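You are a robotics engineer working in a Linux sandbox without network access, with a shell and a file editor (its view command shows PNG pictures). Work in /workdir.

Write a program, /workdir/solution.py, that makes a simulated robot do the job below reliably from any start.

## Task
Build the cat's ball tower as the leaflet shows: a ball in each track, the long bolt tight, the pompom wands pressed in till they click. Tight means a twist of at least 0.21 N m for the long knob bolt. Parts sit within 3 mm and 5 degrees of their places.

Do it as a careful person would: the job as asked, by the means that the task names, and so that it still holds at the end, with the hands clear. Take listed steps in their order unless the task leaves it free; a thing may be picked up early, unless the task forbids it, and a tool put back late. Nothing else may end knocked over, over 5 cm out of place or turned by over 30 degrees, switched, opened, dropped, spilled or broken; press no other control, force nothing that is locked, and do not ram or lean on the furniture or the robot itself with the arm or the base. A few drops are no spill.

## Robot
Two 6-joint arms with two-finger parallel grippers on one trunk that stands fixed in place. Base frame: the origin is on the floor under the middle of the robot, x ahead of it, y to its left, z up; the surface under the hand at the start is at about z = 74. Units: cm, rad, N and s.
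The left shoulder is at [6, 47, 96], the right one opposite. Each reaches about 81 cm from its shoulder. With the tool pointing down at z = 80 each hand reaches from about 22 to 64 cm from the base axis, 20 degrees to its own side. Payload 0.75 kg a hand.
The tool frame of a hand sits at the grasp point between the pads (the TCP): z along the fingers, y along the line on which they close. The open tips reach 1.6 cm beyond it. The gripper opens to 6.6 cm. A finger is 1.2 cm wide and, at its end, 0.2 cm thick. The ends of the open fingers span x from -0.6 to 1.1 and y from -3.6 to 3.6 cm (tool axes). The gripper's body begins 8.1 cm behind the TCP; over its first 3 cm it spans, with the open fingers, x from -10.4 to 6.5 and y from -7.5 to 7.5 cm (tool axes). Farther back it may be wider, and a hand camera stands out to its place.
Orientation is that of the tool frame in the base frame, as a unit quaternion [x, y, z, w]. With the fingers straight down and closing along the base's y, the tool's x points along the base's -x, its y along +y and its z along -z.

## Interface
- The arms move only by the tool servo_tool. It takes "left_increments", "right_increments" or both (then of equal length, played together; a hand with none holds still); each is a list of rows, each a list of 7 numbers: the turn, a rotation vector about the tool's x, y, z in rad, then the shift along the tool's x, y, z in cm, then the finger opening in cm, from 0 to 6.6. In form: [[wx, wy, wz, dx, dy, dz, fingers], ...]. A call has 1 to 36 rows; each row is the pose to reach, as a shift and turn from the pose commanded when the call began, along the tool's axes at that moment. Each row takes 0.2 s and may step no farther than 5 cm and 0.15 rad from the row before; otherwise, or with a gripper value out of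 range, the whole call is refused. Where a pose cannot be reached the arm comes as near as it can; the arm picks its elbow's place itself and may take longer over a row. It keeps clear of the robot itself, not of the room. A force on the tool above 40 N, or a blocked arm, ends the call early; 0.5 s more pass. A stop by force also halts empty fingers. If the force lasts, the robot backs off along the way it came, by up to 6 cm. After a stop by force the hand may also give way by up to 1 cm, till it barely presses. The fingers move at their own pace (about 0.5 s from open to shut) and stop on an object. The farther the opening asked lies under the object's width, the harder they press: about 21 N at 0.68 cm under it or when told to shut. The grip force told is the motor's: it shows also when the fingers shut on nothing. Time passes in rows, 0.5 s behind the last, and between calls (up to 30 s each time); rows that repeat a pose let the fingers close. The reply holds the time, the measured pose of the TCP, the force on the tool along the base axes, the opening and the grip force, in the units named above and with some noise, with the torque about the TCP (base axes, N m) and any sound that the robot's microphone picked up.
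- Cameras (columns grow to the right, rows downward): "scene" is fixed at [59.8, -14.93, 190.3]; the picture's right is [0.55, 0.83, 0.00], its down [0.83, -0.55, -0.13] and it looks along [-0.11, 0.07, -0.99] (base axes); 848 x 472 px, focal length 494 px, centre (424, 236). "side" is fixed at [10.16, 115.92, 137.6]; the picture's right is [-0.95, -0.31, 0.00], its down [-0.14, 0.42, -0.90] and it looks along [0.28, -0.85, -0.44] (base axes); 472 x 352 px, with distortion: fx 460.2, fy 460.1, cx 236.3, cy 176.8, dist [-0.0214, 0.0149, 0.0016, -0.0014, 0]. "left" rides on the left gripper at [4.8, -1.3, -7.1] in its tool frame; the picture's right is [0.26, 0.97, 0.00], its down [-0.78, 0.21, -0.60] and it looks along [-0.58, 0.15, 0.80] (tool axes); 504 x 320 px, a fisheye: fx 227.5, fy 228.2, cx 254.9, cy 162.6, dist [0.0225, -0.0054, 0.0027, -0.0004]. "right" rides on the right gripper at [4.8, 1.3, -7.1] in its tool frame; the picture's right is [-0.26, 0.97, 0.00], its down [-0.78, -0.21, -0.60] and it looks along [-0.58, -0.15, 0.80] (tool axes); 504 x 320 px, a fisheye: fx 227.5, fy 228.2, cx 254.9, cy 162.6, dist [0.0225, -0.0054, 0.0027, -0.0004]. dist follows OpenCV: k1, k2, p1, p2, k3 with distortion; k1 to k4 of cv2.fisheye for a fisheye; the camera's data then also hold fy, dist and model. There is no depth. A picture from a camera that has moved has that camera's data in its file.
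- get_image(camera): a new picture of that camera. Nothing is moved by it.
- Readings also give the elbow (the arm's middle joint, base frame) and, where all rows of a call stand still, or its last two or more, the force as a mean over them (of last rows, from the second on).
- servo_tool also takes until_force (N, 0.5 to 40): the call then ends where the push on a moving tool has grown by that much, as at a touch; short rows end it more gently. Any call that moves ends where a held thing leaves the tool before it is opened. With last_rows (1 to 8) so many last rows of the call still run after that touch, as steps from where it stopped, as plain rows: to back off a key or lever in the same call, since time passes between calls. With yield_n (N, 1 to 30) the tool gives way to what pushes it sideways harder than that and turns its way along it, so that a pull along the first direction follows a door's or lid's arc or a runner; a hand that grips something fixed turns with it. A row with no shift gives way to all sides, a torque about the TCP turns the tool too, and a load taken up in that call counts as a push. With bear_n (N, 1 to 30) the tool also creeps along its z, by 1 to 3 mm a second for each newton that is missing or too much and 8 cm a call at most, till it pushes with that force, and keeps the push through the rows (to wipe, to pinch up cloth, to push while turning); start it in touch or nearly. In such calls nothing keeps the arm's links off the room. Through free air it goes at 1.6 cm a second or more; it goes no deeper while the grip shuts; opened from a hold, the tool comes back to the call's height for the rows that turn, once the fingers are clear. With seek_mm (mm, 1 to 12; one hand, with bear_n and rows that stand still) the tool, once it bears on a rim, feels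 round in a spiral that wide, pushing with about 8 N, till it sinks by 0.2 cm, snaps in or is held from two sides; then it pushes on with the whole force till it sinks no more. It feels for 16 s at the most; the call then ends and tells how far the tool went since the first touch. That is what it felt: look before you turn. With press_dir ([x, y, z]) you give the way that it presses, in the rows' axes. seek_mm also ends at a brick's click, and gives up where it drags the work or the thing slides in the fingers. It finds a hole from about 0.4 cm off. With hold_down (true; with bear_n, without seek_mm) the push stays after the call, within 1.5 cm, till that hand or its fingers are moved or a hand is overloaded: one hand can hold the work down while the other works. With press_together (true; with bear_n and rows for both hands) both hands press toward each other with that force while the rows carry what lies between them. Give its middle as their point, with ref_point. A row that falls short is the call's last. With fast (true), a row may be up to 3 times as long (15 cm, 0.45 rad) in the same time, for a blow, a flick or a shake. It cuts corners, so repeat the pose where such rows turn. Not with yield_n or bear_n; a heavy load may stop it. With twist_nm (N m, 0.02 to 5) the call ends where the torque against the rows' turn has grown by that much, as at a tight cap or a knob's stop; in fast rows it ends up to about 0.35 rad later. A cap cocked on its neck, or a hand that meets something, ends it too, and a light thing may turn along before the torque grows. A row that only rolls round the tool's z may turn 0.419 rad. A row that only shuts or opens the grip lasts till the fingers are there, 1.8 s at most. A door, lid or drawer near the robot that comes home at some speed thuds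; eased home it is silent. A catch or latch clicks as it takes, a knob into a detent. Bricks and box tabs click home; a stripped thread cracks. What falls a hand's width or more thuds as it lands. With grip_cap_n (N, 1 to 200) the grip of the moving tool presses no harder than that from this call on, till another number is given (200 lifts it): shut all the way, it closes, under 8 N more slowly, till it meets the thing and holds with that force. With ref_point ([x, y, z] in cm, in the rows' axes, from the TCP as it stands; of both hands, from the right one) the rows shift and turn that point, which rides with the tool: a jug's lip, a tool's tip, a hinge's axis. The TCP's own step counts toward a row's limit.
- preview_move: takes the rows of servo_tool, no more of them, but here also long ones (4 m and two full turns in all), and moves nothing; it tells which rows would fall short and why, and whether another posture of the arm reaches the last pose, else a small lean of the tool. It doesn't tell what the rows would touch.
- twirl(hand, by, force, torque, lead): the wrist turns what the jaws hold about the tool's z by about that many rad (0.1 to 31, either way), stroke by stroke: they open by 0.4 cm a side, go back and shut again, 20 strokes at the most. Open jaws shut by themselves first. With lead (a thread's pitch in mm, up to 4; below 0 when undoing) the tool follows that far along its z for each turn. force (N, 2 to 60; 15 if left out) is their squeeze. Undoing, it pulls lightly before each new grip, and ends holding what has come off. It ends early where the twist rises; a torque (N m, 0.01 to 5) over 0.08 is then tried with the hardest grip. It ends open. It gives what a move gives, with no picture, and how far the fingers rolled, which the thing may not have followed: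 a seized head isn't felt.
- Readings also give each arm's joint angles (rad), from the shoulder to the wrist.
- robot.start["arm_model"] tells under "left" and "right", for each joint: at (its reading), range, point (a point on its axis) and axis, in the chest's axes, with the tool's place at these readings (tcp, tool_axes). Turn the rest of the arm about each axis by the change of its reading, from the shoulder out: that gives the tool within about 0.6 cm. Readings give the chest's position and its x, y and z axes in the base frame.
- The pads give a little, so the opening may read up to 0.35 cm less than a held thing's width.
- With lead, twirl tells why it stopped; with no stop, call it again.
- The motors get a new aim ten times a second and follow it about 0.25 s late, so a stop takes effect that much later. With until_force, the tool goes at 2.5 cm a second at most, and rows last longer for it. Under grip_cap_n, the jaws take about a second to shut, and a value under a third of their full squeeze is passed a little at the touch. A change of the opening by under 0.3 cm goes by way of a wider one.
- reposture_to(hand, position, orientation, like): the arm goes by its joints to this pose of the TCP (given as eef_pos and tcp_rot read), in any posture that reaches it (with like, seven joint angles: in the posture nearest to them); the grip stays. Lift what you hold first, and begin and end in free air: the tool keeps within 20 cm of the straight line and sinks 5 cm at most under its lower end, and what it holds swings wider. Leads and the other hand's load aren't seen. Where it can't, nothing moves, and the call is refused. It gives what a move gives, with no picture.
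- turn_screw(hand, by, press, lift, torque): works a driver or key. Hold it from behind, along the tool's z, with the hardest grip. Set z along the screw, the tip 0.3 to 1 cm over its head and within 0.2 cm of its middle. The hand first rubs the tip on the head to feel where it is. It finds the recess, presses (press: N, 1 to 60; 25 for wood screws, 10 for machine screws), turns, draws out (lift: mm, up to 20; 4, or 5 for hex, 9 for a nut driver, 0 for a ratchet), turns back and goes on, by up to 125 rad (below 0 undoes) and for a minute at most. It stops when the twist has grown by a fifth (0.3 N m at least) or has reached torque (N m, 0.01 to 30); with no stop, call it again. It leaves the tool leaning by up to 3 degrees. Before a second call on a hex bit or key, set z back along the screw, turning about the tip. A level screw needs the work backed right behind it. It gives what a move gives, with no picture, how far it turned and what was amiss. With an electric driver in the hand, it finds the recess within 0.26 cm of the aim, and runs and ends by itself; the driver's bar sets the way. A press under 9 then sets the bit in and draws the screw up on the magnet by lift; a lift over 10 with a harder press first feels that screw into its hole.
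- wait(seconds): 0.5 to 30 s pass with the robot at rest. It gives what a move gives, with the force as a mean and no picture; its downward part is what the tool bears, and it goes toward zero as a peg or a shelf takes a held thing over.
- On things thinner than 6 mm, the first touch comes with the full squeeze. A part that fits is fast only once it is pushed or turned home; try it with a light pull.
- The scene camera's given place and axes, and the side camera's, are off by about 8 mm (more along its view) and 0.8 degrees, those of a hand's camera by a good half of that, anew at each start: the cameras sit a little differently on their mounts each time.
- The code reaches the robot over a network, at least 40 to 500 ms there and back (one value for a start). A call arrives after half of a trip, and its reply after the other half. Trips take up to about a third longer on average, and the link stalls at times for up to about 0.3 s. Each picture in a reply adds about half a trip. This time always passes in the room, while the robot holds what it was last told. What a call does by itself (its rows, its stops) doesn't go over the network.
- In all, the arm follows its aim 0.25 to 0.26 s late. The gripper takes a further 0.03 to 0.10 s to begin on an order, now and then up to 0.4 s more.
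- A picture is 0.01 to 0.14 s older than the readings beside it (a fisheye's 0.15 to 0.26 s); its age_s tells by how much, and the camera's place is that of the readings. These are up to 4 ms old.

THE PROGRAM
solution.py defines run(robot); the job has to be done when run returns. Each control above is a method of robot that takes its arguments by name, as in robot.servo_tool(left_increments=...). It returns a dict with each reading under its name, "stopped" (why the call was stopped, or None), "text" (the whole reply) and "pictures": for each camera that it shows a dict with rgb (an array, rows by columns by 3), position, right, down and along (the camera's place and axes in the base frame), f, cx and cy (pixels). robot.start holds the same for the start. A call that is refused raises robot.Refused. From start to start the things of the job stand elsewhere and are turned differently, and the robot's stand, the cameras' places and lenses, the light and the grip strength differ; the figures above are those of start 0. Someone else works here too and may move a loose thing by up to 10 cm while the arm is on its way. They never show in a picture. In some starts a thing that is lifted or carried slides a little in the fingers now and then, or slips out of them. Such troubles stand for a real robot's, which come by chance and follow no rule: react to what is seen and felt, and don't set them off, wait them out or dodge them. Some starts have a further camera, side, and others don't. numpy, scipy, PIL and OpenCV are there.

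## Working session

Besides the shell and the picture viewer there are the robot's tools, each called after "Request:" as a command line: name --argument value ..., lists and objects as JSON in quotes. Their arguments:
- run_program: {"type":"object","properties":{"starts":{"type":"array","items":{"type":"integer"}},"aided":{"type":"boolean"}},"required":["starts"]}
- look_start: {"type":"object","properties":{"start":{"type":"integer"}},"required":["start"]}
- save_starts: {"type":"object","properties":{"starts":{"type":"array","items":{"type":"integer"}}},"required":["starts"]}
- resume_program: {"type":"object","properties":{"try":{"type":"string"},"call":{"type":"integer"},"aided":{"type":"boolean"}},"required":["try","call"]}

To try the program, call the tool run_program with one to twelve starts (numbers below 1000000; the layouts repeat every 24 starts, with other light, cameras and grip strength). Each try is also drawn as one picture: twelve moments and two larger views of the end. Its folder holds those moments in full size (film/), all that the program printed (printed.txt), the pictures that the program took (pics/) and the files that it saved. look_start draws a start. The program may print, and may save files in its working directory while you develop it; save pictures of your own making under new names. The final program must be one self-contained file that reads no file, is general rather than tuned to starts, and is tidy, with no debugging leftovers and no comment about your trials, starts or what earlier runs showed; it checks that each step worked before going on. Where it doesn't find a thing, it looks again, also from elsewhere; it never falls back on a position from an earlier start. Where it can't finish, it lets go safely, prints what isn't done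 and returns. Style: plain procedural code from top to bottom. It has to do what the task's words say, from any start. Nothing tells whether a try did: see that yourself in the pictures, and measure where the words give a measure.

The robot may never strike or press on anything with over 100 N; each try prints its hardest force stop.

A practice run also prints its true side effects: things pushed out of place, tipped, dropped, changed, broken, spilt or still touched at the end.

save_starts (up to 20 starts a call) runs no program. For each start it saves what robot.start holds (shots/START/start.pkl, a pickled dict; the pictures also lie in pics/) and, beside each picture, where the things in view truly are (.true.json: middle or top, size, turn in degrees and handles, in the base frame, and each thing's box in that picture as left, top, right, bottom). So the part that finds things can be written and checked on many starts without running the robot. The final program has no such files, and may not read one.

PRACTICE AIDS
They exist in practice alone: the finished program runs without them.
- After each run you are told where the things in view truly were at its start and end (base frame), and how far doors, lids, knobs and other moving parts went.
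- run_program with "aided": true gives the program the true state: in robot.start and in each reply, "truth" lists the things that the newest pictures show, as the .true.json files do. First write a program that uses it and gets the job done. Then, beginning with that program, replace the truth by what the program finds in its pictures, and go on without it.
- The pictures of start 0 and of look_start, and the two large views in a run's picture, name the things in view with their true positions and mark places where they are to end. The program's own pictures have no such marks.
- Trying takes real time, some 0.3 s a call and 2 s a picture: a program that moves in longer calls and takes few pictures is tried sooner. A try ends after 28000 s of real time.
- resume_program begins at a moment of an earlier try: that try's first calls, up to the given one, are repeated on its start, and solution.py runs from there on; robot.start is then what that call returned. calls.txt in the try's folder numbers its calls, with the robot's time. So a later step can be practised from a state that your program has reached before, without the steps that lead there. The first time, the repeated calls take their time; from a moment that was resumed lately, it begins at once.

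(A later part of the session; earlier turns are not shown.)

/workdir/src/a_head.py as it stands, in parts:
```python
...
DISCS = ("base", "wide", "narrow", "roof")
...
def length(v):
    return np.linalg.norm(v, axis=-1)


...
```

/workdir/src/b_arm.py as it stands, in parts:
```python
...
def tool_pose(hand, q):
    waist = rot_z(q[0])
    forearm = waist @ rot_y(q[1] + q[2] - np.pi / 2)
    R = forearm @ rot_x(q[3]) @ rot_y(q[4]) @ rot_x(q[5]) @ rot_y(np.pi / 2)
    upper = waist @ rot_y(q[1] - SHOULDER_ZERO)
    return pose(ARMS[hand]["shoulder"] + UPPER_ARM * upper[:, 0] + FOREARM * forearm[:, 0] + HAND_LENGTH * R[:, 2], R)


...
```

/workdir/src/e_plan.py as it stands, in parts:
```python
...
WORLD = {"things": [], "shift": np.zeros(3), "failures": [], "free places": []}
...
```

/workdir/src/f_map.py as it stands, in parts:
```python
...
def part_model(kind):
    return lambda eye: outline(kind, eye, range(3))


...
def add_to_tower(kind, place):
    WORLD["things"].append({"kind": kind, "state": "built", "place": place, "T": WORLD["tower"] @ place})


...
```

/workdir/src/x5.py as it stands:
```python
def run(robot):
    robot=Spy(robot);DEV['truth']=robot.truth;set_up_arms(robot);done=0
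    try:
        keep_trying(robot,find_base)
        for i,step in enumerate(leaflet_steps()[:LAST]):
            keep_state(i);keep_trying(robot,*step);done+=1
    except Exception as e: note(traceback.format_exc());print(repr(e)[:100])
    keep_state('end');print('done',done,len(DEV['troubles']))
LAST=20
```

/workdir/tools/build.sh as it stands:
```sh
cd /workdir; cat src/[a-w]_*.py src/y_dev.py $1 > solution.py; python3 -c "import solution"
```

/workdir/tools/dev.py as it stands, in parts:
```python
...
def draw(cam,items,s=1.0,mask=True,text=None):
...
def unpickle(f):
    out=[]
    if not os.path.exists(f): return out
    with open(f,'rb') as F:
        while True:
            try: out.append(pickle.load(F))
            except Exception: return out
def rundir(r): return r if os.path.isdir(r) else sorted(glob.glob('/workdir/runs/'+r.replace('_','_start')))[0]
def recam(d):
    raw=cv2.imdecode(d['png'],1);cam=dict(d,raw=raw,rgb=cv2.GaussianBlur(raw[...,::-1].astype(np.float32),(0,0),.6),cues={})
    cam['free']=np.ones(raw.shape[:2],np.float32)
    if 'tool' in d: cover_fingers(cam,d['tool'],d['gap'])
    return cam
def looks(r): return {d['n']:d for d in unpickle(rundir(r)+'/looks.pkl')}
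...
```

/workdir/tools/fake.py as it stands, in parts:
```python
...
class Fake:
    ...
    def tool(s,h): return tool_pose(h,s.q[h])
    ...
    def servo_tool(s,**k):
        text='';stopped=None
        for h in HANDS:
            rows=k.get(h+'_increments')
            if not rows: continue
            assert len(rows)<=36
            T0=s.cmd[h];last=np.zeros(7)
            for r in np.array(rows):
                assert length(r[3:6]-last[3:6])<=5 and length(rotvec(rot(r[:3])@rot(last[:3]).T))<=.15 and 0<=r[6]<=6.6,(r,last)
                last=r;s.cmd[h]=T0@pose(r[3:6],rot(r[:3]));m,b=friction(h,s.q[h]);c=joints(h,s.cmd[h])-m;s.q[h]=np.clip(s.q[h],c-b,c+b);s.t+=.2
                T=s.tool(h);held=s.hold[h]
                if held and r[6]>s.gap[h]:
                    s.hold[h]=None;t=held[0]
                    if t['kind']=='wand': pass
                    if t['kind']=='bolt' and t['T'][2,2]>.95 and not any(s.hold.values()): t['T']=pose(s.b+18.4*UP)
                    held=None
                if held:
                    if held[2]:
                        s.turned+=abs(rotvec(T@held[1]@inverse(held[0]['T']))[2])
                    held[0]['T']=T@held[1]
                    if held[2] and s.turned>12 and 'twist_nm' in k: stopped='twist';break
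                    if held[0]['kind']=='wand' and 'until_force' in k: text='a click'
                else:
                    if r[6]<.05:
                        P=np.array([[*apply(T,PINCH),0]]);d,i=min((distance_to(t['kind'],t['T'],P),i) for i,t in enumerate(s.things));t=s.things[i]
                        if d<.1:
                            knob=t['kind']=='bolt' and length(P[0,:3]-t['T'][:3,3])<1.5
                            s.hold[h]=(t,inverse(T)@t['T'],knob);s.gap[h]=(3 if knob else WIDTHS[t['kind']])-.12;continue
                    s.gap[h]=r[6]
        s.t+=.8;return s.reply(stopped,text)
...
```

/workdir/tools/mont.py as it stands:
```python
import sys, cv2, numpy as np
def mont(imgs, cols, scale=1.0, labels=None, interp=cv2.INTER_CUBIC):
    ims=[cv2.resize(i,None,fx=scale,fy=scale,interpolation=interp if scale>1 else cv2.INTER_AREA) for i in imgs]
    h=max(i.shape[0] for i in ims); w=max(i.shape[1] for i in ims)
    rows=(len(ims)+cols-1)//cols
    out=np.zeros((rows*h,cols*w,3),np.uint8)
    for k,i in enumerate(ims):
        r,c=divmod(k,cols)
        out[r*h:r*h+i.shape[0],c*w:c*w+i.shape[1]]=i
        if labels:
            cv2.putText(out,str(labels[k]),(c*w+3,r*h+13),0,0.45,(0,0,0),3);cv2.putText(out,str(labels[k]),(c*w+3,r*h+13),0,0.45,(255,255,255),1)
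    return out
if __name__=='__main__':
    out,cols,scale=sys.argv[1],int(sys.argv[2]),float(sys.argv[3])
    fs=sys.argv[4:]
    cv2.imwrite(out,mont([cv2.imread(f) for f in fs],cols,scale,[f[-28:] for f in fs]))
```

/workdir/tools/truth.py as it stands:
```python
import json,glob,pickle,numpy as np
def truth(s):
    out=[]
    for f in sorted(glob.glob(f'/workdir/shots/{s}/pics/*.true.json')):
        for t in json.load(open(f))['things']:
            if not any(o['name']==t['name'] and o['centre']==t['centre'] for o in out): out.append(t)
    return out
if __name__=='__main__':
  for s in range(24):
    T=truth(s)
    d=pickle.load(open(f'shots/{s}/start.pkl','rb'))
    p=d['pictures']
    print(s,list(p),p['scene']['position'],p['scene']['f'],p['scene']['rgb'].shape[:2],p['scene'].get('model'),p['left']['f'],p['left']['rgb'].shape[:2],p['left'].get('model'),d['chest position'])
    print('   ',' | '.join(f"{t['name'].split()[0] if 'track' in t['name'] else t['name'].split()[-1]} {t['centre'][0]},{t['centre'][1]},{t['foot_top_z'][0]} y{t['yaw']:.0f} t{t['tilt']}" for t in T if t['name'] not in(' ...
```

```bash
cd /workdir && python3 - <<'EOF'
p='/workdir/tools/fake.py'
s=open(p).read()
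s=s.replace("s.q[h]=np.clip(s.q[h],c-b,c+b);s.t+=.2\n","""q0=s.q[h];s.q[h]=np.clip(s.q[h],c-b,c+b);s.t+=.2
                if s.hold[h] and s.hold[h][0]['kind'] not in('ball','bolt'):
                    t,g,_=s.hold[h];P=s.tool(h)@g
                    if length((P[:3,3]-s.b)[:2])<9:
                        floor=max(o['T'][2,3] for o in s.things if o is not t and o['kind'] in DISCS and length((o['T'][:3,3]-s.b)[:2])<3)+{'post':1.5,'wand':1.2,'roof':5.2}.get(t['kind'],5)
                        z0=(tool_pose(h,q0)@g)[2,3]
                        if P[2,3]<floor and P[2,3]<z0: s.q[h]=q0+(s.q[h]-q0)*np.clip((z0-floor)/(z0-P[2,3]),0,1)
""")
open(p,'w').write(s)
EOF
(OMP_NUM_THREADS=1 timeout 550 python3 tools/fake.py 3 &  OMP_NUM_THREADS=1 timeout 550 python3 tools/fake.py 0; wait); for s in 0 3; do grep -E "pick|TROUBLE|meeting|view|Error" /tmp/fake/$s/log.txt | cut -c1-150; done
```

```text
Trouble('the part leaves no room for the other hand')
done 11 6
3 sim 700s pics 153 calls 284 cpu 70s
Trouble('no hand can get at a wand')
done 17 6
0 sim 1158s pics 243 calls 466 cpu 91s
[8 17s] pick post right [ 36.19 -10.07  76.9 ] 2.67 lean 30.0
[36 57s] pick post left [38.82 15.25 76.9 ] 6.22 lean 8.0
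[47 72s] meeting 7.09 [48.01  9.63 89.41]
[76 125s] pick post left [32.27 15.32 76.91] 5.61 lean 8.0
[88 140s] meeting 6.64 [40.34  7.81 90.91]
[117 195s] TROUBLE the post does not sit in its place
[121 202s] pick post right [51.14 -8.04 78.43] -26.1 lean 20.0
[148 238s] pick ball right [33.3  -3.89 76.31] 0.97 lean 0.0
[167 267s] pick wide left [56.2  27.9  76.48] 5.24 lean 0.0
[177 282s] meeting 4.8 [45.87  8.91 85.3 ]
[192 310s] view 6.27 [ -7.75 -23.12  18.33]
[212 341s] pick post left [31.26 19.75 76.91] 6.06 lean 8.0
[224 357s] meeting 7.2 [44.31  9.36 90.63]
[255 416s] pick post left [56.02 15.81 76.9 ] 4.36 lean 38.0
[284 457s] pick post left [38.25 32.39 76.92] 5.65 lean 8.0
[294 472s] meeting 7.52 [45.35 15.34 91.48]
[323 525s] TROUBLE the post does not sit in its place
[327 531s] pick post left [42.31 42.8  76.93] 5.84 lean 8.0
[338 547s] meeting 6.36 [46.33  7.76 92.17]
[366 598s] TROUBLE the post does not sit in its place
[370 604s] pick post left [37.16 43.71 76.94] 5.82 lean 8.0
[381 620s] meeting 6.44 [40.99 13.31 93.45]
[414 685s] pick ball left [43.83 10.19 76.31] 2.43 lean 15.0
[433 714s] pick narrow right [ 58.56 -40.94  76.74] 0.27 lean 0.0
[444 735s] view 5.62 [-19.06  12.12  15.94]
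[463 764s] pick post left [30.84 31.96 76.93] 6.49 lean 8.0
[474 781s] meeting 6.45 [39.07 12.8  87.94]
[505 840s] pick post right [54.82 -6.14 88.44] -25.54 lean 30.0
[532 877s] pick post right [50.73 -4.18 88.45] -26.95 lean 20.0
[556 909s] TROUBLE the post does not sit in its place
[560 915s] pick post right [51.01 -8.45 88.46] -29.13 lean 20.0
[585 950s] pick ball left [51.14 11.16 76.31] 3.15 lean 15.0
[604 979s] pick roof right [ 38.51 -29.37  76.71] 2.48 lean 20.0
[615 1000s] view 6.45 [-22.36   1.05  15.56]
[635 1039s] pick wand right [ 53.54 -22.86  76.49] 2.7 lean 38.0
[659 1077s] pick wand right [ 40.2  -57.73  76.52] 2.34 lean 30.0
[683 1115s] pick wand right [ 38.86 -45.36  76.51] 2.41 lean 30.0
[706 1153s] TROUBLE the wand does not sit in its place
[709 1158s] pick wand left [47.08 -7.18 93.25] inf lean 30.0
[709 1158s] TROUBLE no hand can get at a wand
    hand = next((hand for hand in HANDS if ARMS[hand]["load"]), None) or pick_up(robot, kind, costs)
  File "/workdir/solution.py", line 1403, in pick_up
[8 16s] pick post right [32.31 -7.48 76.9 ] 0.86 lean 20.0
[34 54s] pick post right [ 36.51 -11.31  76.9 ] 1.16 lean 20.0
[58 87s] TROUBLE the post does not sit in its place
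[61 92s] pick post right [ 51.   -18.91  78.46] -26.79 lean 20.0
[87 127s] pick post right [30.3   9.78 76.9 ] 2.27 lean 20.0
[113 165s] pick ball right [37.77 -2.1  76.31] 1.12 lean 15.0
[132 195s] pick wide left [56.24 12.58 76.83] 5.41 lean 12.0
[142 211s] meeting 1.49 [44.79 -4.82 86.6 ]
[157 241s] view 6.22 [-15.61  19.15  16.31]
[176 270s] pick post left [45.88 25.33 76.92] 5.34 lean 8.0
[188 286s] meeting 6.86 [45.99  9.77 90.13]
[217 339s] pick post left [39.68 14.94 76.91] 5.51 lean 8.0
[227 353s] meeting 6.97 [43.07 10.18 88.78]
[258 407s] pick post left [40.23 30.38 76.92] 5.58 lean 8.0
[270 424s] meeting 6.71 [40.04  8.1  86.1 ]
[301 482s] pick ball right [50.07 -4.71 76.31] 3.47 lean 28.0
[320 512s] pick narrow right [ 57.21 -61.73  76.54] 0.03 lean 0.0
[331 533s] view 6.15 [-2.05 23.61 14.9 ]
[351 564s] pick post left [35.45 29.54 76.91] 5.68 lean 8.0
[362 579s] meeting 6.02 [39.5   7.3  91.36]
[390 634s] TROUBLE the post does not sit in its place
[394 640s] pick post right [ 54.64 -20.6   88.42] -26.93 lean 20.0
[420 676s] pick post left [33.42  3.35 75.37] 5.81 lean 90.0
[430 690s] TROUBLE the part leaves no room for the other hand
[433 696s] TROUBLE the part leaves no room for the other hand
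[435 697s] TROUBLE the part leaves no room for the other hand
[437 699s] TROUBLE the part leaves no room for the other hand
    tool, grasp = plan_meeting(giver, costs)
  File "/workdir/solution.py", line 1086, in plan_meeting
```

```bash
cd /workdir && sed -i 's/^LAST=20/LAST=5;DEV["patience"]=3/' src/x5.py && sh tools/build.sh src/x5.py
```

```text
(no output)
```

Request:
run_program --starts '[0,1,4,6,10,18,3,12]' --aided true

```text
start 0: the program ran to its end; ended at 497 s after 348 calls; force stops 0; side effects: none; picture: runs/009_start0/film.png
truly, at the start (base frame, cm): ball tower base middle [52.5, -6.0, 75.4], turned -90.0 degrees; wide ball track middle [56.5, 27.8, 75.9], turned -90.0 degrees; narrow ball track middle [58.8, -41.2, 75.9], turned -89.0 degrees; tower roof middle [38.9, -29.2, 76.7], turned -2.0 degrees; tower post middle [42.4, 43.0, 76.4], turned 97.0 degrees; tower post middle [32.3, 15.6, 76.4], turned -65.0 degrees; tower post middle [31.3, 20.0, 76.4], turned -11.0 degrees; tower post middle [38.5, 31.9, 77.3], turned 90.0 degrees; tower post middle [36.1, -10.0, 76.4], turned -161.0 degrees; tower post middle [37.4, 43.6, 76.4], turned -148.0 degrees; tower post middle [30.8, 32.0, 76.4], turned 21.0 degrees; tower post middle [39.0, 15.4, 77.3], turned -95.0 degrees; tower post middle [56.2, 15.5, 77.3], turned 101.0 degrees; cat ball middle [44.1, 9.7, 76.7], turned -35.0 degrees; cat ball middle [33.5, -3.8, 75.8], turned 175.0 degrees; cat ball middle [51.5, 11.4, 76.7], turned -94.0 degrees
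truly, at the end (base frame, cm): ball tower base middle [52.5, -6.0, 75.4], turned -90.0 degrees; wide ball track middle [52.9, -5.8, 81.7], turned 150.0 degrees; narrow ball track middle [58.8, -41.2, 75.9], turned -89.0 degrees; tower roof middle [38.9, -29.2, 76.7], turned -2.0 degrees; tower post middle [42.4, 43.0, 76.4], turned 97.0 degrees; tower post middle [51.3, -3.9, 78.3], turned 118.0 degrees; tower post middle [51.3, -8.1, 78.3], turned 21.0 degrees; tower post middle [38.5, 31.9, 77.3], turned 91.0 degrees; tower post middle [53.6, -9.0, 77.6], turned 140.0 degrees; tower post middle [37.4, 43.6, 76.4], turned -148.0 degrees; tower post middle [30.8, 32.0, 76.4], turned 21.0 degrees; tower post middle [54.9, -6.0, 78.3], turned -154.0 degrees; tower post middle [56.2, 15.5, 77.3], turned 101.0 degrees; cat ball middle [44.1, 9.7, 76.7], turned -35.0 degrees; cat ball middle [48.1, -14.0, 77.1], turned 176.0 degrees; cat ball middle [51.5, 11.4, 76.7], turned -94.0 degrees
Trouble('the wide does not sit in its place')
done 4 4

start 1: the program ran to its end; ended at 415 s after 233 calls; force stops 1, the hardest at 40 N; side effects: tower post8 is still touched; picture: runs/009_start1/film.png
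truly, at the start (base frame, cm): ball tower base middle [52.5, -1.0, 75.4], turned -90.0 degrees; wide ball track middle [55.8, 31.8, 75.9], turned 0.0 degrees; narrow ball track middle [56.4, -36.5, 75.9], turned -94.0 degrees; tower roof middle [40.8, -22.9, 76.7], turned -94.0 degrees; tower post middle [32.1, 23.6, 76.4], turned -24.0 degrees; tower post middle [52.6, 47.4, 76.4], turned 177.0 degrees; tower post middle [34.6, 16.6, 77.3], turned -135.0 degrees; tower post middle [36.5, 22.8, 77.3], turned 147.0 degrees; tower post middle [33.0, -10.4, 76.4], turned 60.0 degrees; tower post middle [41.5, 19.2, 77.3], turned 13.0 degrees; tower post middle [55.3, 18.9, 77.3], turned -23.0 degrees; tower post middle [30.6, 35.3, 76.4], turned 23.0 degrees; tower post middle [32.4, 8.2, 76.4], turned 89.0 degrees; cat ball middle [63.5, 17.3, 76.9], turned 90.0 degrees; cat ball middle [44.2, 14.6, 76.7], turned -179.0 degrees; cat ball middle [35.0, 3.4, 75.8], turned 158.0 degrees
truly, at the end (base frame, cm): ball tower base middle [53.1, -3.9, 75.4], turned -97.0 degrees; wide ball track middle [55.8, 31.8, 75.9], turned 0.0 degrees; narrow ball track middle [56.3, -36.6, 75.9], turned -94.0 degrees; tower roof middle [40.7, -23.0, 76.7], turned -94.0 degrees; tower post middle [32.1, 23.6, 76.4], turned -24.0 degrees; tower post middle [52.6, 47.4, 76.4], turned 177.0 degrees; tower post middle [34.6, 16.6, 77.3], turned -135.0 degrees; tower post middle [36.5, 22.8, 77.3], turned 147.0 degrees; tower post middle [58.5, -1.6, 77.6], turned 76.0 degrees; tower post middle [41.5, 19.2, 77.3], turned 13.0 degrees; tower post middle [55.3, 18.9, 77.3], turned -23.0 degrees; tower post middle [30.6, 35.3, 76.4], turned 23.0 degrees; tower post middle [44.9, -30.2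, 97.5], turned 10.0 degrees; cat ball middle [63.5, 17.3, 76.9], turned 90.0 degrees; cat ball middle [44.2, 14.6, 76.7], turned -179.0 degrees; cat ball middle [35.0, 3.4, 75.8], turned 158.0 degrees
Trouble('the part leaves no room for the other hand')
done 0 4

start 4: the program ran to its end; ended at 191 s after 146 calls; force stops 0; side effects: none; picture: runs/009_start4/film.png
truly, at the start (base frame, cm): ball tower base middle [46.3, -26.7, 75.4], turned -88.0 degrees; wide ball track middle [51.5, 7.8, 75.9], turned -90.0 degrees; narrow ball track middle [53.0, -61.3, 75.9], turned -90.0 degrees; tower roof middle [36.5, -48.8, 76.7], turned -90.0 degrees; tower post middle [29.0, 25.8, 76.4], turned -11.0 degrees; tower post middle [26.1, -13.9, 76.4], turned 144.0 degrees; tower post middle [26.6, -5.7, 76.4], turned 50.0 degrees; tower post middle [25.6, -0.4, 76.4], turned -86.0 degrees; tower post middle [61.3, -15.3, 76.4], turned 91.0 degrees; tower post middle [33.4, 14.2, 77.3], turned -38.0 degrees; tower post middle [30.0, -20.6, 76.4], turned -32.0 degrees; tower post middle [37.7, 24.4, 76.4], turned -162.0 degrees; tower post middle [26.0, -24.2, 76.4], turned 137.0 degrees; cat ball middle [40.9, -11.1, 76.7], turned -93.0 degrees; cat ball middle [40.1, 3.5, 76.7], turned 143.0 degrees; cat ball middle [42.8, -5.0, 76.7], turned 9.0 degrees
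truly, at the end (base frame, cm): ball tower base middle [46.3, -26.7, 75.4], turned -88.0 degrees; wide ball track middle [51.5, 7.8, 75.9], turned -90.0 degrees; narrow ball track middle [53.0, -61.3, 75.9], turned -90.0 degrees; tower roof middle [36.5, -48.8, 76.7], turned -90.0 degrees; tower post middle [29.0, 25.8, 76.4], turned -11.0 degrees; tower post middle [48.8, -26.6, 78.3], turned -145.0 degrees; tower post middle [26.6, -5.7, 76.4], turned 50.0 degrees; tower post middle [25.6, -0.4, 76.4], turned -86.0 degrees; tower post middle [61.3, -15.3, 76.4], turned 91.0 degrees; tower post middle [33.4, 14.2, 77.3], turned -38.0 degrees; tower post middle [30.0, -20.6, 76.4], turned -32.0 degrees; tower post middle [37.7, 24.4, 76.4], turned -162.0 degrees; tower post middle [26.0, -24.2, 76.4], turned 137.0 degrees; cat ball middle [40.9, -11.1, 76.7], turned -93.0 degrees; cat ball middle [40.1, 3.5, 76.7], turned 143.0 degrees; cat ball middle [42.8, -5.0, 76.7], turned 9.0 degrees
Trouble('the post does not sit in its place')
done 0 4

start 6: the program ran to its end; ended at 316 s after 224 calls; force stops 0; side effects: none; picture: runs/009_start6/film.png
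truly, at the start (base frame, cm): ball tower base middle [52.1, -20.5, 75.4], turned -94.0 degrees; wide ball track middle [56.5, 12.8, 75.9], turned -90.0 degrees; narrow ball track middle [58.0, -56.3, 75.9], turned -90.0 degrees; tower roof middle [41.5, -43.8, 76.7], turned -90.0 degrees; tower post middle [41.7, 27.1, 74.8], turned 173.0 degrees; tower post middle [36.6, -4.1, 77.3], turned 132.0 degrees; tower post middle [30.7, 8.6, 74.8], turned 102.0 degrees; tower post middle [33.0, -18.3, 76.4], turned 79.0 degrees; tower post middle [40.6, 30.3, 76.4], turned -154.0 degrees; tower post middle [38.9, 9.4, 77.3], turned 59.0 degrees; tower post middle [33.3, 31.4, 76.4], turned 74.0 degrees; tower post middle [30.5, 23.2, 76.4], turned 133.0 degrees; tower post middle [53.6, -3.6, 77.3], turned -2.0 degrees; cat ball middle [61.1, -2.3, 76.7], turned 127.0 degrees; cat ball middle [35.7, -12.0, 75.8], turned -4.0 degrees; cat ball middle [43.5, -2.3, 76.7], turned -45.0 degrees
truly, at the end (base frame, cm): ball tower base middle [52.1, -20.5, 75.4], turned -94.0 degrees; wide ball track middle [52.2, -20.5, 80.8], turned -94.0 degrees; narrow ball track middle [58.0, -56.3, 75.9], turned -90.0 degrees; tower roof middle [41.5, -43.8, 76.7], turned -90.0 degrees; tower post middle [41.7, 27.1, 74.8], turned 173.0 degrees; tower post middle [54.5, -20.6, 78.3], turned 64.0 degrees; tower post middle [30.7, 8.6, 74.8], turned 102.0 degrees; tower post middle [51.1, -18.3, 78.3], turned 74.0 degrees; tower post middle [40.6, 30.3, 76.4], turned -154.0 degrees; tower post middle [38.9, 9.4, 77.3], turned 59.0 degrees; tower post middle [33.3, 31.4, 76.4], turned 74.0 degrees; tower post middle [30.5, 23.2, 76.4], turned 133.0 degrees; tower post middle [50.8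, -22.5, 78.3], turned 18.0 degrees; cat ball middle [61.1, -2.3, 76.7], turned 127.0 degrees; cat ball middle [47.1, -28.1, 77.1], turned -1.0 degrees; cat ball middle [43.5, -2.3, 76.7], turned -45.0 degrees
done 5 0

start 10: the program ran to its end; ended at 272 s after 169 calls; force stops 0; side effects: none; picture: runs/009_start10/film.png
truly, at the start (base frame, cm): ball tower base middle [47.5, -26.0, 75.4], turned -90.0 degrees; wide ball track middle [51.5, 7.8, 75.9], turned -90.0 degrees; narrow ball track middle [51.9, -61.5, 75.9], turned -90.0 degrees; tower roof middle [35.5, -48.9, 76.7], turned -90.0 degrees; tower post middle [27.6, 11.8, 76.4], turned 80.0 degrees; tower post middle [32.3, 22.8, 76.4], turned -96.0 degrees; tower post middle [32.5, -21.9, 76.4], turned 162.0 degrees; tower post middle [33.9, 5.1, 77.3], turned 120.0 degrees; tower post middle [29.2, -14.9, 76.4], turned 138.0 degrees; tower post middle [28.3, 25.7, 76.4], turned -109.0 degrees; tower post middle [36.1, 22.9, 76.4], turned 40.0 degrees; tower post middle [36.1, -6.1, 77.3], turned -48.0 degrees; tower post middle [26.5, 3.9, 76.4], turned -153.0 degrees; cat ball middle [56.6, -6.0, 76.7], turned -134.0 degrees; cat ball middle [51.0, -7.7, 76.9], turned 90.0 degrees; cat ball middle [43.5, -7.7, 76.9], turned 90.0 degrees
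truly, at the end (base frame, cm): ball tower base middle [47.5, -26.0, 75.4], turned -90.0 degrees; wide ball track middle [47.5, -26.0, 80.8], turned -90.0 degrees; narrow ball track middle [51.9, -61.5, 75.9], turned -90.0 degrees; tower roof middle [35.5, -48.9, 76.7], turned -90.0 degrees; tower post middle [27.6, 11.8, 76.4], turned 80.0 degrees; tower post middle [32.3, 22.8, 76.4], turned -96.0 degrees; tower post middle [32.5, -21.9, 76.4], turned 162.0 degrees; tower post middle [33.9, 5.1, 77.3], turned 120.0 degrees; tower post middle [46.3, -28.1, 78.3], turned 178.0 degrees; tower post middle [28.3, 25.7, 76.4], turned -109.0 degrees; tower post middle [36.1, 22.9, 76.4], turned 40.0 degrees; tower post middle [46.3, -23.9, 78.3], turned -79.0 degrees; tower post middle [49.9, -26.0, 78.3], turned -171.0 degrees; cat ball middle [56.6, -6.0, 76.7], turned -134.0 degrees; cat ball middle [51.0, -7.7, 76.9], turned 90.0 degrees; cat ball middle [52.1, -18.1, 77.1], turned 101.0 degrees
Trouble('no hand can get at a wide')
done 4 4

start 18: the program ran to its end; ended at 496 s after 375 calls; force stops 0; side effects: none; picture: runs/009_start18/film.png
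truly, at the start (base frame, cm): ball tower base middle [52.5, -26.0, 75.4], turned -90.0 degrees; wide ball track middle [56.5, 7.8, 75.9], turned -90.0 degrees; narrow ball track middle [58.0, -61.3, 75.9], turned -90.0 degrees; tower roof middle [36.6, -49.8, 76.7], turned 83.0 degrees; tower post middle [37.3, 2.4, 77.3], turned -76.0 degrees; tower post middle [30.9, -10.9, 76.4], turned 131.0 degrees; tower post middle [30.9, -2.3, 76.4], turned -16.0 degrees; tower post middle [34.3, 24.0, 76.4], turned -26.0 degrees; tower post middle [41.8, 13.7, 77.3], turned 135.0 degrees; tower post middle [42.9, 27.4, 76.4], turned -152.0 degrees; tower post middle [33.8, -18.3, 76.4], turned 163.0 degrees; tower post middle [30.8, 9.2, 76.4], turned 134.0 degrees; tower post middle [34.7, -14.3, 76.4], turned 31.0 degrees; cat ball middle [67.1, -8.2, 76.7], turned -83.0 degrees; cat ball middle [56.0, -7.7, 76.9], turned 90.0 degrees; cat ball middle [33.6, -23.9, 75.8], turned -81.0 degrees
truly, at the end (base frame, cm): ball tower base middle [52.5, -26.0, 75.4], turned -90.0 degrees; wide ball track middle [52.5, -26.0, 80.8], turned -91.0 degrees; narrow ball track middle [58.0, -61.3, 75.9], turned -90.0 degrees; tower roof middle [36.6, -49.8, 76.7], turned 82.0 degrees; tower post middle [51.3, -23.9, 78.3], turned -145.0 degrees; tower post middle [30.9, -10.9, 76.4], turned 131.0 degrees; tower post middle [54.9, -26.0, 78.3], turned -64.0 degrees; tower post middle [34.3, 24.0, 76.4], turned -26.0 degrees; tower post middle [41.8, 13.7, 77.3], turned 135.0 degrees; tower post middle [42.9, 27.4, 76.4], turned -152.0 degrees; tower post middle [51.3, -28.1, 78.3], turned 136.0 degrees; tower post middle [30.8, 9.2, 76.4], turned 134.0 degrees; tower post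 middle [34.7, -14.3, 76.4], turned 31.0 degrees; cat ball middle [67.1, -8.2, 76.7], turned -83.0 degrees; cat ball middle [56.0, -7.7, 76.9], turned 90.0 degrees; cat ball middle [46.9, -33.9, 77.1], turned -67.0 degrees
done 5 2

start 3: the program ran to its end; ended at 276 s after 189 calls; force stops 0; side effects: none; picture: runs/009_start3/film.png
truly, at the start (base frame, cm): ball tower base middle [52.5, -21.0, 75.4], turned -90.0 degrees; wide ball track middle [56.5, 12.8, 75.9], turned -90.0 degrees; narrow ball track middle [57.5, -61.5, 75.9], turned 91.0 degrees; tower roof middle [41.5, -43.8, 76.7], turned -90.0 degrees; tower post middle [40.6, 30.5, 76.4], turned -175.0 degrees; tower post middle [39.9, 14.8, 77.3], turned -17.0 degrees; tower post middle [30.8, 9.8, 76.4], turned -100.0 degrees; tower post middle [36.8, -11.3, 76.4], turned 134.0 degrees; tower post middle [33.8, 3.3, 75.7], turned -78.0 degrees; tower post middle [46.2, 25.6, 76.4], turned -73.0 degrees; tower post middle [35.8, 29.6, 76.4], turned 129.0 degrees; tower post middle [32.4, -7.4, 76.4], turned 61.0 degrees; tower post middle [37.0, -18.5, 76.4], turned 167.0 degrees; cat ball middle [66.9, -4.4, 76.7], turned 154.0 degrees; cat ball middle [50.3, -4.7, 76.7], turned 164.0 degrees; cat ball middle [38.0, -1.9, 76.7], turned -70.0 degrees
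truly, at the end (base frame, cm): ball tower base middle [52.5, -21.0, 75.4], turned -90.0 degrees; wide ball track middle [52.5, -21.0, 80.8], turned -90.0 degrees; narrow ball track middle [57.5, -61.5, 75.9], turned 91.0 degrees; tower roof middle [41.5, -43.8, 76.7], turned -90.0 degrees; tower post middle [40.6, 30.5, 76.4], turned -175.0 degrees; tower post middle [39.9, 14.8, 77.3], turned -17.0 degrees; tower post middle [30.8, 9.8, 76.4], turned -100.0 degrees; tower post middle [51.3, -18.9, 78.3], turned 51.0 degrees; tower post middle [33.8, 3.3, 75.7], turned -78.0 degrees; tower post middle [46.2, 25.6, 76.4], turned -73.0 degrees; tower post middle [35.8, 29.6, 76.4], turned 129.0 degrees; tower post middle [54.9, -21.0, 78.3], turned 84.0 degrees; tower post middle [51.3, -23.1, 78.3], turned -169.0 degrees; cat ball middle [66.9, -4.4, 76.7], turned 154.0 degrees; cat ball middle [50.3, -4.7, 76.7], turned 164.0 degrees; cat ball middle [43.4, -21.1, 77.1], turned -127.0 degrees
done 5 1

start 12: the program ran to its end; ended at 244 s after 158 calls; force stops 0; side effects: none; picture: runs/009_start12/film.png
truly, at the start (base frame, cm): ball tower base middle [52.5, -11.0, 75.4], turned -90.0 degrees; wide ball track middle [56.5, 22.8, 75.9], turned -90.0 degrees; narrow ball track middle [58.0, -46.3, 75.9], turned -90.0 degrees; tower roof middle [41.5, -33.8, 76.7], turned -90.0 degrees; tower post middle [30.5, 19.1, 76.4], turned 89.0 degrees; tower post middle [32.8, 6.4, 76.4], turned -167.0 degrees; tower post middle [42.5, 38.9, 76.4], turned -21.0 degrees; tower post middle [32.5, 24.0, 76.4], turned -92.0 degrees; tower post middle [36.3, -8.5, 76.4], turned -36.0 degrees; tower post middle [32.2, 10.3, 76.4], turned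 44.0 degrees; tower post middle [38.0, -2.3, 76.4], turned 4.0 degrees; tower post middle [33.6, 37.3, 76.4], turned 68.0 degrees; tower post middle [38.4, 22.7, 77.3], turned -4.0 degrees; cat ball middle [66.1, 6.6, 76.7], turned 43.0 degrees; cat ball middle [47.0, 4.7, 76.7], turned -50.0 degrees; cat ball middle [42.1, 11.3, 76.7], turned 58.0 degrees
truly, at the end (base frame, cm): ball tower base middle [52.5, -11.0, 75.4], turned -90.0 degrees; wide ball track middle [52.5, -11.0, 80.8], turned 151.0 degrees; narrow ball track middle [58.0, -46.3, 75.9], turned -90.0 degrees; tower roof middle [41.5, -33.8, 76.7], turned -90.0 degrees; tower post middle [30.5, 19.1, 76.4], turned 89.0 degrees; tower post middle [51.3, -9.0, 78.3], turned 176.0 degrees; tower post middle [42.5, 38.9, 76.4], turned -21.0 degrees; tower post middle [32.5, 24.0, 76.4], turned -92.0 degrees; tower post middle [51.3, -13.1, 78.3], turned 35.0 degrees; tower post middle [32.2, 10.3, 76.4], turned 44.0 degrees; tower post middle [54.9, -11.0, 78.3], turned -46.0 degrees; tower post middle [33.6, 37.3, 76.4], turned 68.0 degrees; tower post middle [38.4, 22.7, 77.3], turned -4.0 degrees; cat ball middle [66.1, 6.6, 76.7], turned 43.0 degrees; cat ball middle [47.8, -18.8, 77.1], turned -56.0 degrees; cat ball middle [42.1, 11.3, 76.7], turned 58.0 degrees
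done 5 0
```

```bash
cd /workdir; for s in 0 1 4 6 10 18 3 12; do echo "== $s"; grep -E "TROUBLE|threaded|seat|!!|balls" runs/009_start$s/log.txt | grep -v "raise\|check_seat" | cut -c1-130; done
```

```text
== 0
[66 87s] threaded post 2
[71 94s] seat post [ 0.03 -0.22 -0.14] 0.43 0.08
[71 94s] TROUBLE the post does not sit in its place
[113 160s] threaded post 0
[118 166s] seat post [0.01 0.02 0.05] 1.06 0.33
[118 166s] TROUBLE the post does not sit in its place
[131 187s] TROUBLE the fingers missed the post
[160 222s] threaded post 0
[165 228s] seat post [ 0.03 -0.01 -0.01] 2.1 0.68
[228 322s] threaded post 2
[233 329s] seat post [-0.15 -0.06  0.15] 1.7 0.95
[275 393s] threaded post 0
[280 399s] seat post [-0.06 -0.03  0.15] 2.46 0.64
[303 434s] balls [(np.float64(0.91), np.float64(9.637933348994578)), (np.float64(0.38), np.float64(3.4146171690440954)), (np.float
[342 490s] threaded wide 0
[348 496s] seat wide [ 0.19 -0.06  0.45] 3.36 0.93
[348 496s] TROUBLE the wide does not sit in its place
== 1
[35 62s] threaded post 1
[40 70s] seat post [ 0.06  0.1  -0.02] 1.21 0.27
[40 70s] TROUBLE the post does not sit in its place
[86 153s]   !! servo_tool {'the right tool went since the first touch': [-0.1, -0.01, -0.39]}
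[108 182s] threaded post 3
[113 189s] seat post [ 0.09 -0.12 -0.  ] 0.44 0.18
[113 189s] TROUBLE the post does not sit in its place
[196 333s]   !! servo_tool {'the right tool went since the first touch': [-0.94, -0.84, -0.06]}
[230 406s]   !! servo_tool {'stopped': 'stopped in row 10 (right hand): the force on the tool passed its limit at 40 N (the readin
[230 406s] TROUBLE the arm was stopped on its way
[233 414s] TROUBLE the part leaves no room for the other hand
== 4
[31 47s] threaded post 0
[36 53s] seat post [-0.17 -0.03  0.3 ] 2.66 0.96
[36 53s] TROUBLE the post does not sit in its place
[65 91s] threaded post 0
[70 97s] seat post [-0.17 -0.06  0.39] 3.19 0.96
[70 97s] TROUBLE the post does not sit in its place
[102 138s] threaded post 1
[107 144s] seat post [-0.17 -0.06  0.37] 2.88 0.96
[107 144s] TROUBLE the post does not sit in its place
[141 184s] threaded post 1
[146 191s] seat post [-0.12 -0.02  0.33] 2.81 0.94
[146 191s] TROUBLE the post does not sit in its place
== 6
[32 52s] threaded post 0
[37 59s] seat post [-0.11  0.01  0.2 ] 3.05 0.87
[64 97s] threaded post 0
[69 103s] seat post [-0.1   0.04  0.25] 1.95 0.96
[107 154s] threaded post 1
[112 161s] seat post [ 0.05  0.05 -0.03] 2.17 0.73
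[133 196s] balls [(np.float64(0.91), np.float64(9.06059062518644)), (np.float64(0.28), np.float64(13.255126191023368)), (np.float6
[218 308s] threaded wide 4
[224 315s] seat wide [-0.11  0.16  0.03] 0.43 0.91
== 10
[27 49s] threaded post 0
[32 56s] seat post [ 0.05  0.09 -0.01] 1.89 0.86
[58 94s] threaded post 0
[63 101s] seat post [-0.21 -0.01  0.21] 2.27 0.81
[86 136s] threaded post 0
[91 144s] seat post [-0.02  0.03  0.05] 2.01 0.96
[112 180s] balls [(np.float64(0.91), np.float64(9.438226847873223)), (np.float64(0.36), np.float64(1.276675381664923)), (np.float6
[155 246s] threaded wide 0
[161 253s] seat wide [ 0.32 -0.33 -0.68] 5.09 0.88
[161 253s] TROUBLE the wide does not sit in its place
[165 263s] TROUBLE no hand can get at a wide
[167 268s] TROUBLE no hand can get at a wide
[169 272s] TROUBLE no hand can get at a wide
== 18
[34 52s] threaded post 0
[39 58s] seat post [-0.05  0.05  0.13] 2.06 0.82
[66 96s] threaded post 0
[71 102s] seat post [-0.11  0.    0.19] 2.42 0.74
[114 154s] threaded post 2
[119 161s] seat post [-0.11 -0.03  0.17] 2.74 0.96
[141 196s] balls [(np.float64(0.91), np.float64(9.19095726148567)), (np.float64(0.36), np.float64(3.030363629110476)), (np.float64
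[233 312s] TROUBLE the wide does not go into its place
[307 407s]   !! servo_tool {'stopped': 'stopped in row 5 (right hand): the held thing left the tool; the commanded pose is now the
[307 407s] TROUBLE a part slipped out of the fingers
[369 489s] threaded wide 3
[375 496s] seat wide [ 0.01  0.16 -0.03] 0.21 0.9
== 3
[29 48s] threaded post 0
[34 54s] seat post [0.02 0.02 0.11] 2.86 0.91
[61 93s] threaded post 0
[66 100s] seat post [-0.14  0.01  0.32] 2.16 0.96
[66 100s] TROUBLE the post does not sit in its place
[89 131s] threaded post 0
[94 138s] seat post [-0.06  0.03  0.21] 1.91 0.96
[115 167s] threaded post 0
[120 174s] seat post [0.03 0.03 0.03] 0.64 0.96
[143 210s] balls [(np.float64(0.91), np.float64(9.025769481205337)), (np.float64(0.32), np.float64(13.259113284434164)), (np.float
[183 269s] threaded wide 0
[189 276s] seat wide [-0.15  0.16 -0.03] 0.82 0.93
== 12
[29 50s] threaded post 0
[34 57s] seat post [0.   0.02 0.12] 2.82 0.96
[58 92s] threaded post 0
[63 99s] seat post [0.08 0.03 0.01] 2.66 0.96
[89 136s] threaded post 0
[94 144s] seat post [-0.06 -0.07 -0.02] 3.13 0.96
[114 179s] balls [(np.float64(0.91), np.float64(9.363988303821182)), (np.float64(0.41), np.float64(2.8138827723795408)), (np.float
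[152 237s] threaded wide 0
[158 244s] seat wide [-0.01  0.05 -0.04] 2.06 0.93
```

```bash
cd /workdir && cat > tools/show.py <<'EOF'
"""python3 tools/show.py cols scale run:n,n,n [run:n ...]  -> v/a.png with the fits drawn (scale<0: no overlay); crop with run:n@x,y,w,h"""
from dev import *
cols,sc=int(sys.argv[1]),float(sys.argv[2]);ims=[]
def set_built(b):
    WORLD['things']=[];WORLD['tower']=np.eye(4)
    for k,p in b: add_to_tower(k,p)
for a in sys.argv[3:]:
    r,ns=a.split(':');ns,*crop=ns.split('@');L=looks(r);F=unpickle(rundir(r)+'/fits.pkl')
    for n in eval('['+ns+']'):
        cam=recam(L[n]);items=[]
        for m,kind,T,q,prior,built in F:
            if m==n and T is not None and sc>0:
                if kind=='tower': set_built(built);items.append((T,tower_outline))
                else: items.append((T,part_model(kind)))
        s=abs(sc);im=draw(cam,items,s,mask=False)
        if crop: x,y,w,h=[int(v*s) for v in eval(crop[0])];im=np.ascontiguousarray(im[y:y+h,x:x+w])
        cv2.putText(im,f'{r}:{n}',(3,im.shape[0]-6),0,.45,(255,255,255),1);ims.append(im)
cv2.imwrite('/workdir/v/a.png',mont(ims,cols))
EOF
sed -n 1,75p runs/009_start4/log.txt | cut -c1-150
```

```text
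[0 0s] route left 0 -13.13
[1 4s] route right 0 -13.8
[3 7s] look 1 scene
[4 7s] look 2 scene
[4 7s]   fit tower q 0.95 [ 48.12 -26.41  76.64] axis [0.01 0.   1.  ] 
[4 7s] survey {'base': [], 'wide': [np.float64(0.77)], 'narrow': [np.float64(0.83)], 'roof': [np.float64(0.87)], 'ball': [np.float64(0.89), np.float64
[4 7s] route right 0 -6.42
[6 14s] look 3 right
[6 14s]   fit base q 0.97 [ 47.09 -27.76  76.42] axis [-0.04  0.11  0.99] [-1.03 -1.36 -0.38 -6.6  -1.65  6.58]
[6 14s] STATE 0
[6 14s] route right 0 -6.45
[8 17s] look 4 scene
[8 17s]   fit tower q 0.95 [ 47.58 -27.07  76.67] axis [0. 0. 1.] 
[8 17s] survey {'base': [], 'wide': [np.float64(0.77)], 'narrow': [np.float64(0.83)], 'roof': [np.float64(0.87)], 'ball': [np.float64(0.89), np.float6
[8 17s] pick post right [ 27.21 -14.08  76.85] 1.09 lean 8.0
[8 17s] route right 0 -4.54
[10 24s] look 5 right
[10 24s]   fit post q 0.95 [ 27.23 -13.96  76.77] axis [-0.11  0.05  0.99] [-1.73 -0.38 -0.08 -2.82 -5.92 -0.05]
[10 24s]   fit post q 0.95 [ 27.23 -13.96  76.77] axis [-0.11  0.05  0.99] [ 0.02  0.12 -0.08 -2.82 -5.92 -0.05]
[11 27s] trim [ 0.03  0.12  0.   -0.01 -0.02  0.22]
[12 27s] look 6 right
[12 27s]   fit post q 0.96 [ 26.52 -13.19  76.76] axis [-0.13  0.04  0.99] [-0.72  0.77 -0.02  0.32 -1.23  1.31]
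[13 28s] trim [-0.03  0.14 -0.06  0.24 -0.12  0.44]
[14 28s] look 7 right
[14 28s]   fit post q 0.9 [ 26.28 -12.92  76.52] axis [-0.13  0.04  0.99] [-0.24  0.27 -0.24  0.11 -0.27  0.39]
[15 30s] trim [-0.16  0.06  0.07  0.19  0.38 -0.02]
[16 31s] trim [ 0.04 -0.09  0.09  0.01 -0.25 -0.38]
[17 32s] trim [ 0.03 -0.01  0.07  0.43 -0.28  0.03]
[19 34s] gap post 1.42
[21 36s] look 8 right
[21 36s]   fit post q 0.92 [ 26.28 -12.65  81.61] axis [-0.14  0.04  0.99] [-0.09  0.05  0.13 -0.17 -0.59 -0.02]
[21 36s]   grip [ 0.04 -0.03  0.69] [-0.12  0.   -0.99]
[21 36s] placing 0.33
[21 36s] route right 0 -0.42
[23 40s] look 9 right
[23 40s]   fit post q 0.87 [ 51.66 -26.22  83.95] axis [ 0.   -0.02  1.  ] [-0.04 -0.02  0.03  0.74 -0.   -0.01]
[23 40s]   grip [ 0.08 -0.01  0.66] [-0.12 -0.01 -0.99]
[23 40s]   fit tower q 0.96 [ 46.95 -27.97  76.29] axis [-0.04  0.11  0.99] [-2.38 -1.4  -0.51 -6.65 -2.    5.33]
[23 40s]    part post foot [5.04 0.46 5.24] axis [ 1.24 -8.21] yaw -5.14 F [-11.1  -5.4  -0.7]
[24 42s] trim [-0.13 -0.13 -0.21 -0.34  0.05 -0.27]
[25 42s] look 10 right
[25 42s]   fit post q 0.89 [ 49.13 -26.36  79.49] axis [-0.03  0.11  0.99] [ 0.   -0.    0.01  0.01  0.36 -0.16]
[25 42s]   grip [ 0.07 -0.01  0.65] [-0.12 -0.01 -0.99]
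[25 42s]   fit tower q 0.97 [ 46.79 -26.94  76.64] axis [-0.05  0.1   0.99] [ 0.03  0.27  0.29  1.01 -0.24  1.76]
[25 42s]    part post foot [ 2.44 -0.17  0.38] axis [0.97 0.63] yaw -1.5 F [3.1 0.1 3.8]
[25 42s] trim [-0.05  0.17 -0.13  0.69 -0.92  1.49]
[26 43s] trim [ 0.07 -0.05  0.19  0.49 -0.84  0.32]
[27 44s] trim [ 0.09 -0.06  0.23  0.5  -0.74 -0.26]
[28 44s] trim [ 0.19  0.1   0.07  1.13 -1.28 -0.31]
[30 47s]    crept post foot [ 2.3  -0.01 -0.49] axis [1.45 1.05] yaw -0.18 F [-4.2 -2.9  2.8]
[31 47s] look 11 right
[31 47s]   fit post q 0.76 [ 48.98 -26.19  78.67] axis [-0.06  0.11  0.99] [-0.01  0.01  0.05  0.2  -1.82  0.86]
[31 47s]   grip [ 0.1  -0.01  0.6 ] [-0.09 -0.   -1.  ]
[31 47s]   fit tower q 0.97 [ 46.76 -26.85  76.62] axis [-0.05  0.09  0.99] [-0.02 -0.02 -0.04  0.12 -0.16  0.04]
[31 47s]    part post foot [ 2.38 -0.01 -0.4 ] axis [-0.24  1.3 ] yaw 0.37 F [-4.2 -2.9  2.8]
[31 47s] threaded post 0
[32 49s]    pushed post foot [ 2.49  0.06 -0.48] axis [-0.83  1.  ] yaw 0.14 F [ 5.   3.5 23.4]
[36 53s] look 12 right
[36 53s]   fit tower q 0.97 [ 47.23 -27.3   76.78] axis [-0.04  0.11  0.99] [ 0.16 -0.09  0.05 -0.85  0.53 -0.35]
[36 53s]   fit post q 0.96 [ 49.35 -26.74  78.62] axis [-0.09  0.1   0.99] [-0.18 -0.02  0.3   0.18 -2.56  0.92]
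[36 53s] seat post [-0.17 -0.03  0.3 ] 2.66 0.96
[36 53s] TROUBLE the post does not sit in its place
[37 54s] route right 0 -3.87
[39 58s] look 13 scene
[39 58s]   fit tower q 0.9 [ 48.44 -26.86  76.65] axis [0.01 0.   1.  ] 
[39 58s] survey {'base': [], 'wide': [np.float64(0.79)], 'narrow': [np.float64(0.82)], 'roof': [np.float64(0.87)], 'ball': [np.float64(0.89), np.float
[39 58s] pick post right [ 50.85 -26.65  78.41] -26.58 lean 20.0
[39 58s] route right 0 -4.57
[41 65s] look 14 right
[41 65s]   fit post q 0.96 [ 49.22 -26.73  79.2 ] axis [-0.1   0.11  0.99] [-0.63  0.17  0.79 -6.46 -5.67 -0.07]
[41 65s]   fit post q 0.96 [ 49.22 -26.73  79.2 ] axis [-0.1   0.11  0.99] [-1.63 -0.08  0.79 -6.46 -5.67 -0.07]
[42 68s] trim [ 0.14  0.03  0.01 -0.23 -0.2   0.03]
[43 68s] look 15 right
[43 68s]   fit post q 0.96 [ 49.02 -26.29  79.11] axis [-0.12  0.12  0.99] [-0.2   0.44 -0.08 -0.44 -0.9   0.85]
[44 69s] trim [ 0.11  0.14  0.13  0.07 -0.18  0.11]
```

```bash
cd /workdir && ls -ld --time-style=full-iso runs/009*/ runs/009*/film.png | cut -c30-; python3 tools/show.py 3 2 009_4:10,11,12@150,60,200,170 009_0:12,13,16@150,60,200,170; grep -n "look" runs/009_start0/log.txt | sed -n 10,22p | tr '\n' ' '
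```

```text
096 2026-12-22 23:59:24.554041843 +0000 runs/009_start0/
089 1970-01-01 00:00:00.000000000 +0000 runs/009_start0/film.png
096 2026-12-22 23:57:36.394037281 +0000 runs/009_start1/
258 1970-01-01 00:00:00.000000000 +0000 runs/009_start1/film.png
096 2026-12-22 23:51:49.834022664 +0000 runs/009_start10/
027 1970-01-01 00:00:00.000000000 +0000 runs/009_start10/film.png
096 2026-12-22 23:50:58.958020518 +0000 runs/009_start12/
114 1970-01-01 00:00:00.000000000 +0000 runs/009_start12/film.png
096 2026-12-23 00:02:10.022048822 +0000 runs/009_start18/
466 1970-01-01 00:00:00.000000000 +0000 runs/009_start18/film.png
096 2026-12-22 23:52:27.806024265 +0000 runs/009_start3/
572 1970-01-01 00:00:00.000000000 +0000 runs/009_start3/film.png
096 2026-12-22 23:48:57.326015388 +0000 runs/009_start4/
610 1970-01-01 00:00:00.000000000 +0000 runs/009_start4/film.png
096 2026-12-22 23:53:52.650027844 +0000 runs/009_start6/
310 1970-01-01 00:00:00.000000000 +0000 runs/009_start6/film.png
42:[26 42s] look 10 right 53:[33 49s] look 11 right 67:[41 59s] look 12 right 80:[46 65s] look 13 right 96:[55 76s] look 14 right 109:[61 83s] look 15 right 124:[66 87s] look 16 right 136:[71 94s] look 17 right 142:[74 99s] look 18 scene 147:[76 105s] look 19 left 151:[78 107s] look 20 left 154:[80 109s] look 21 left 160:[86 115s] look 22 left 
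```

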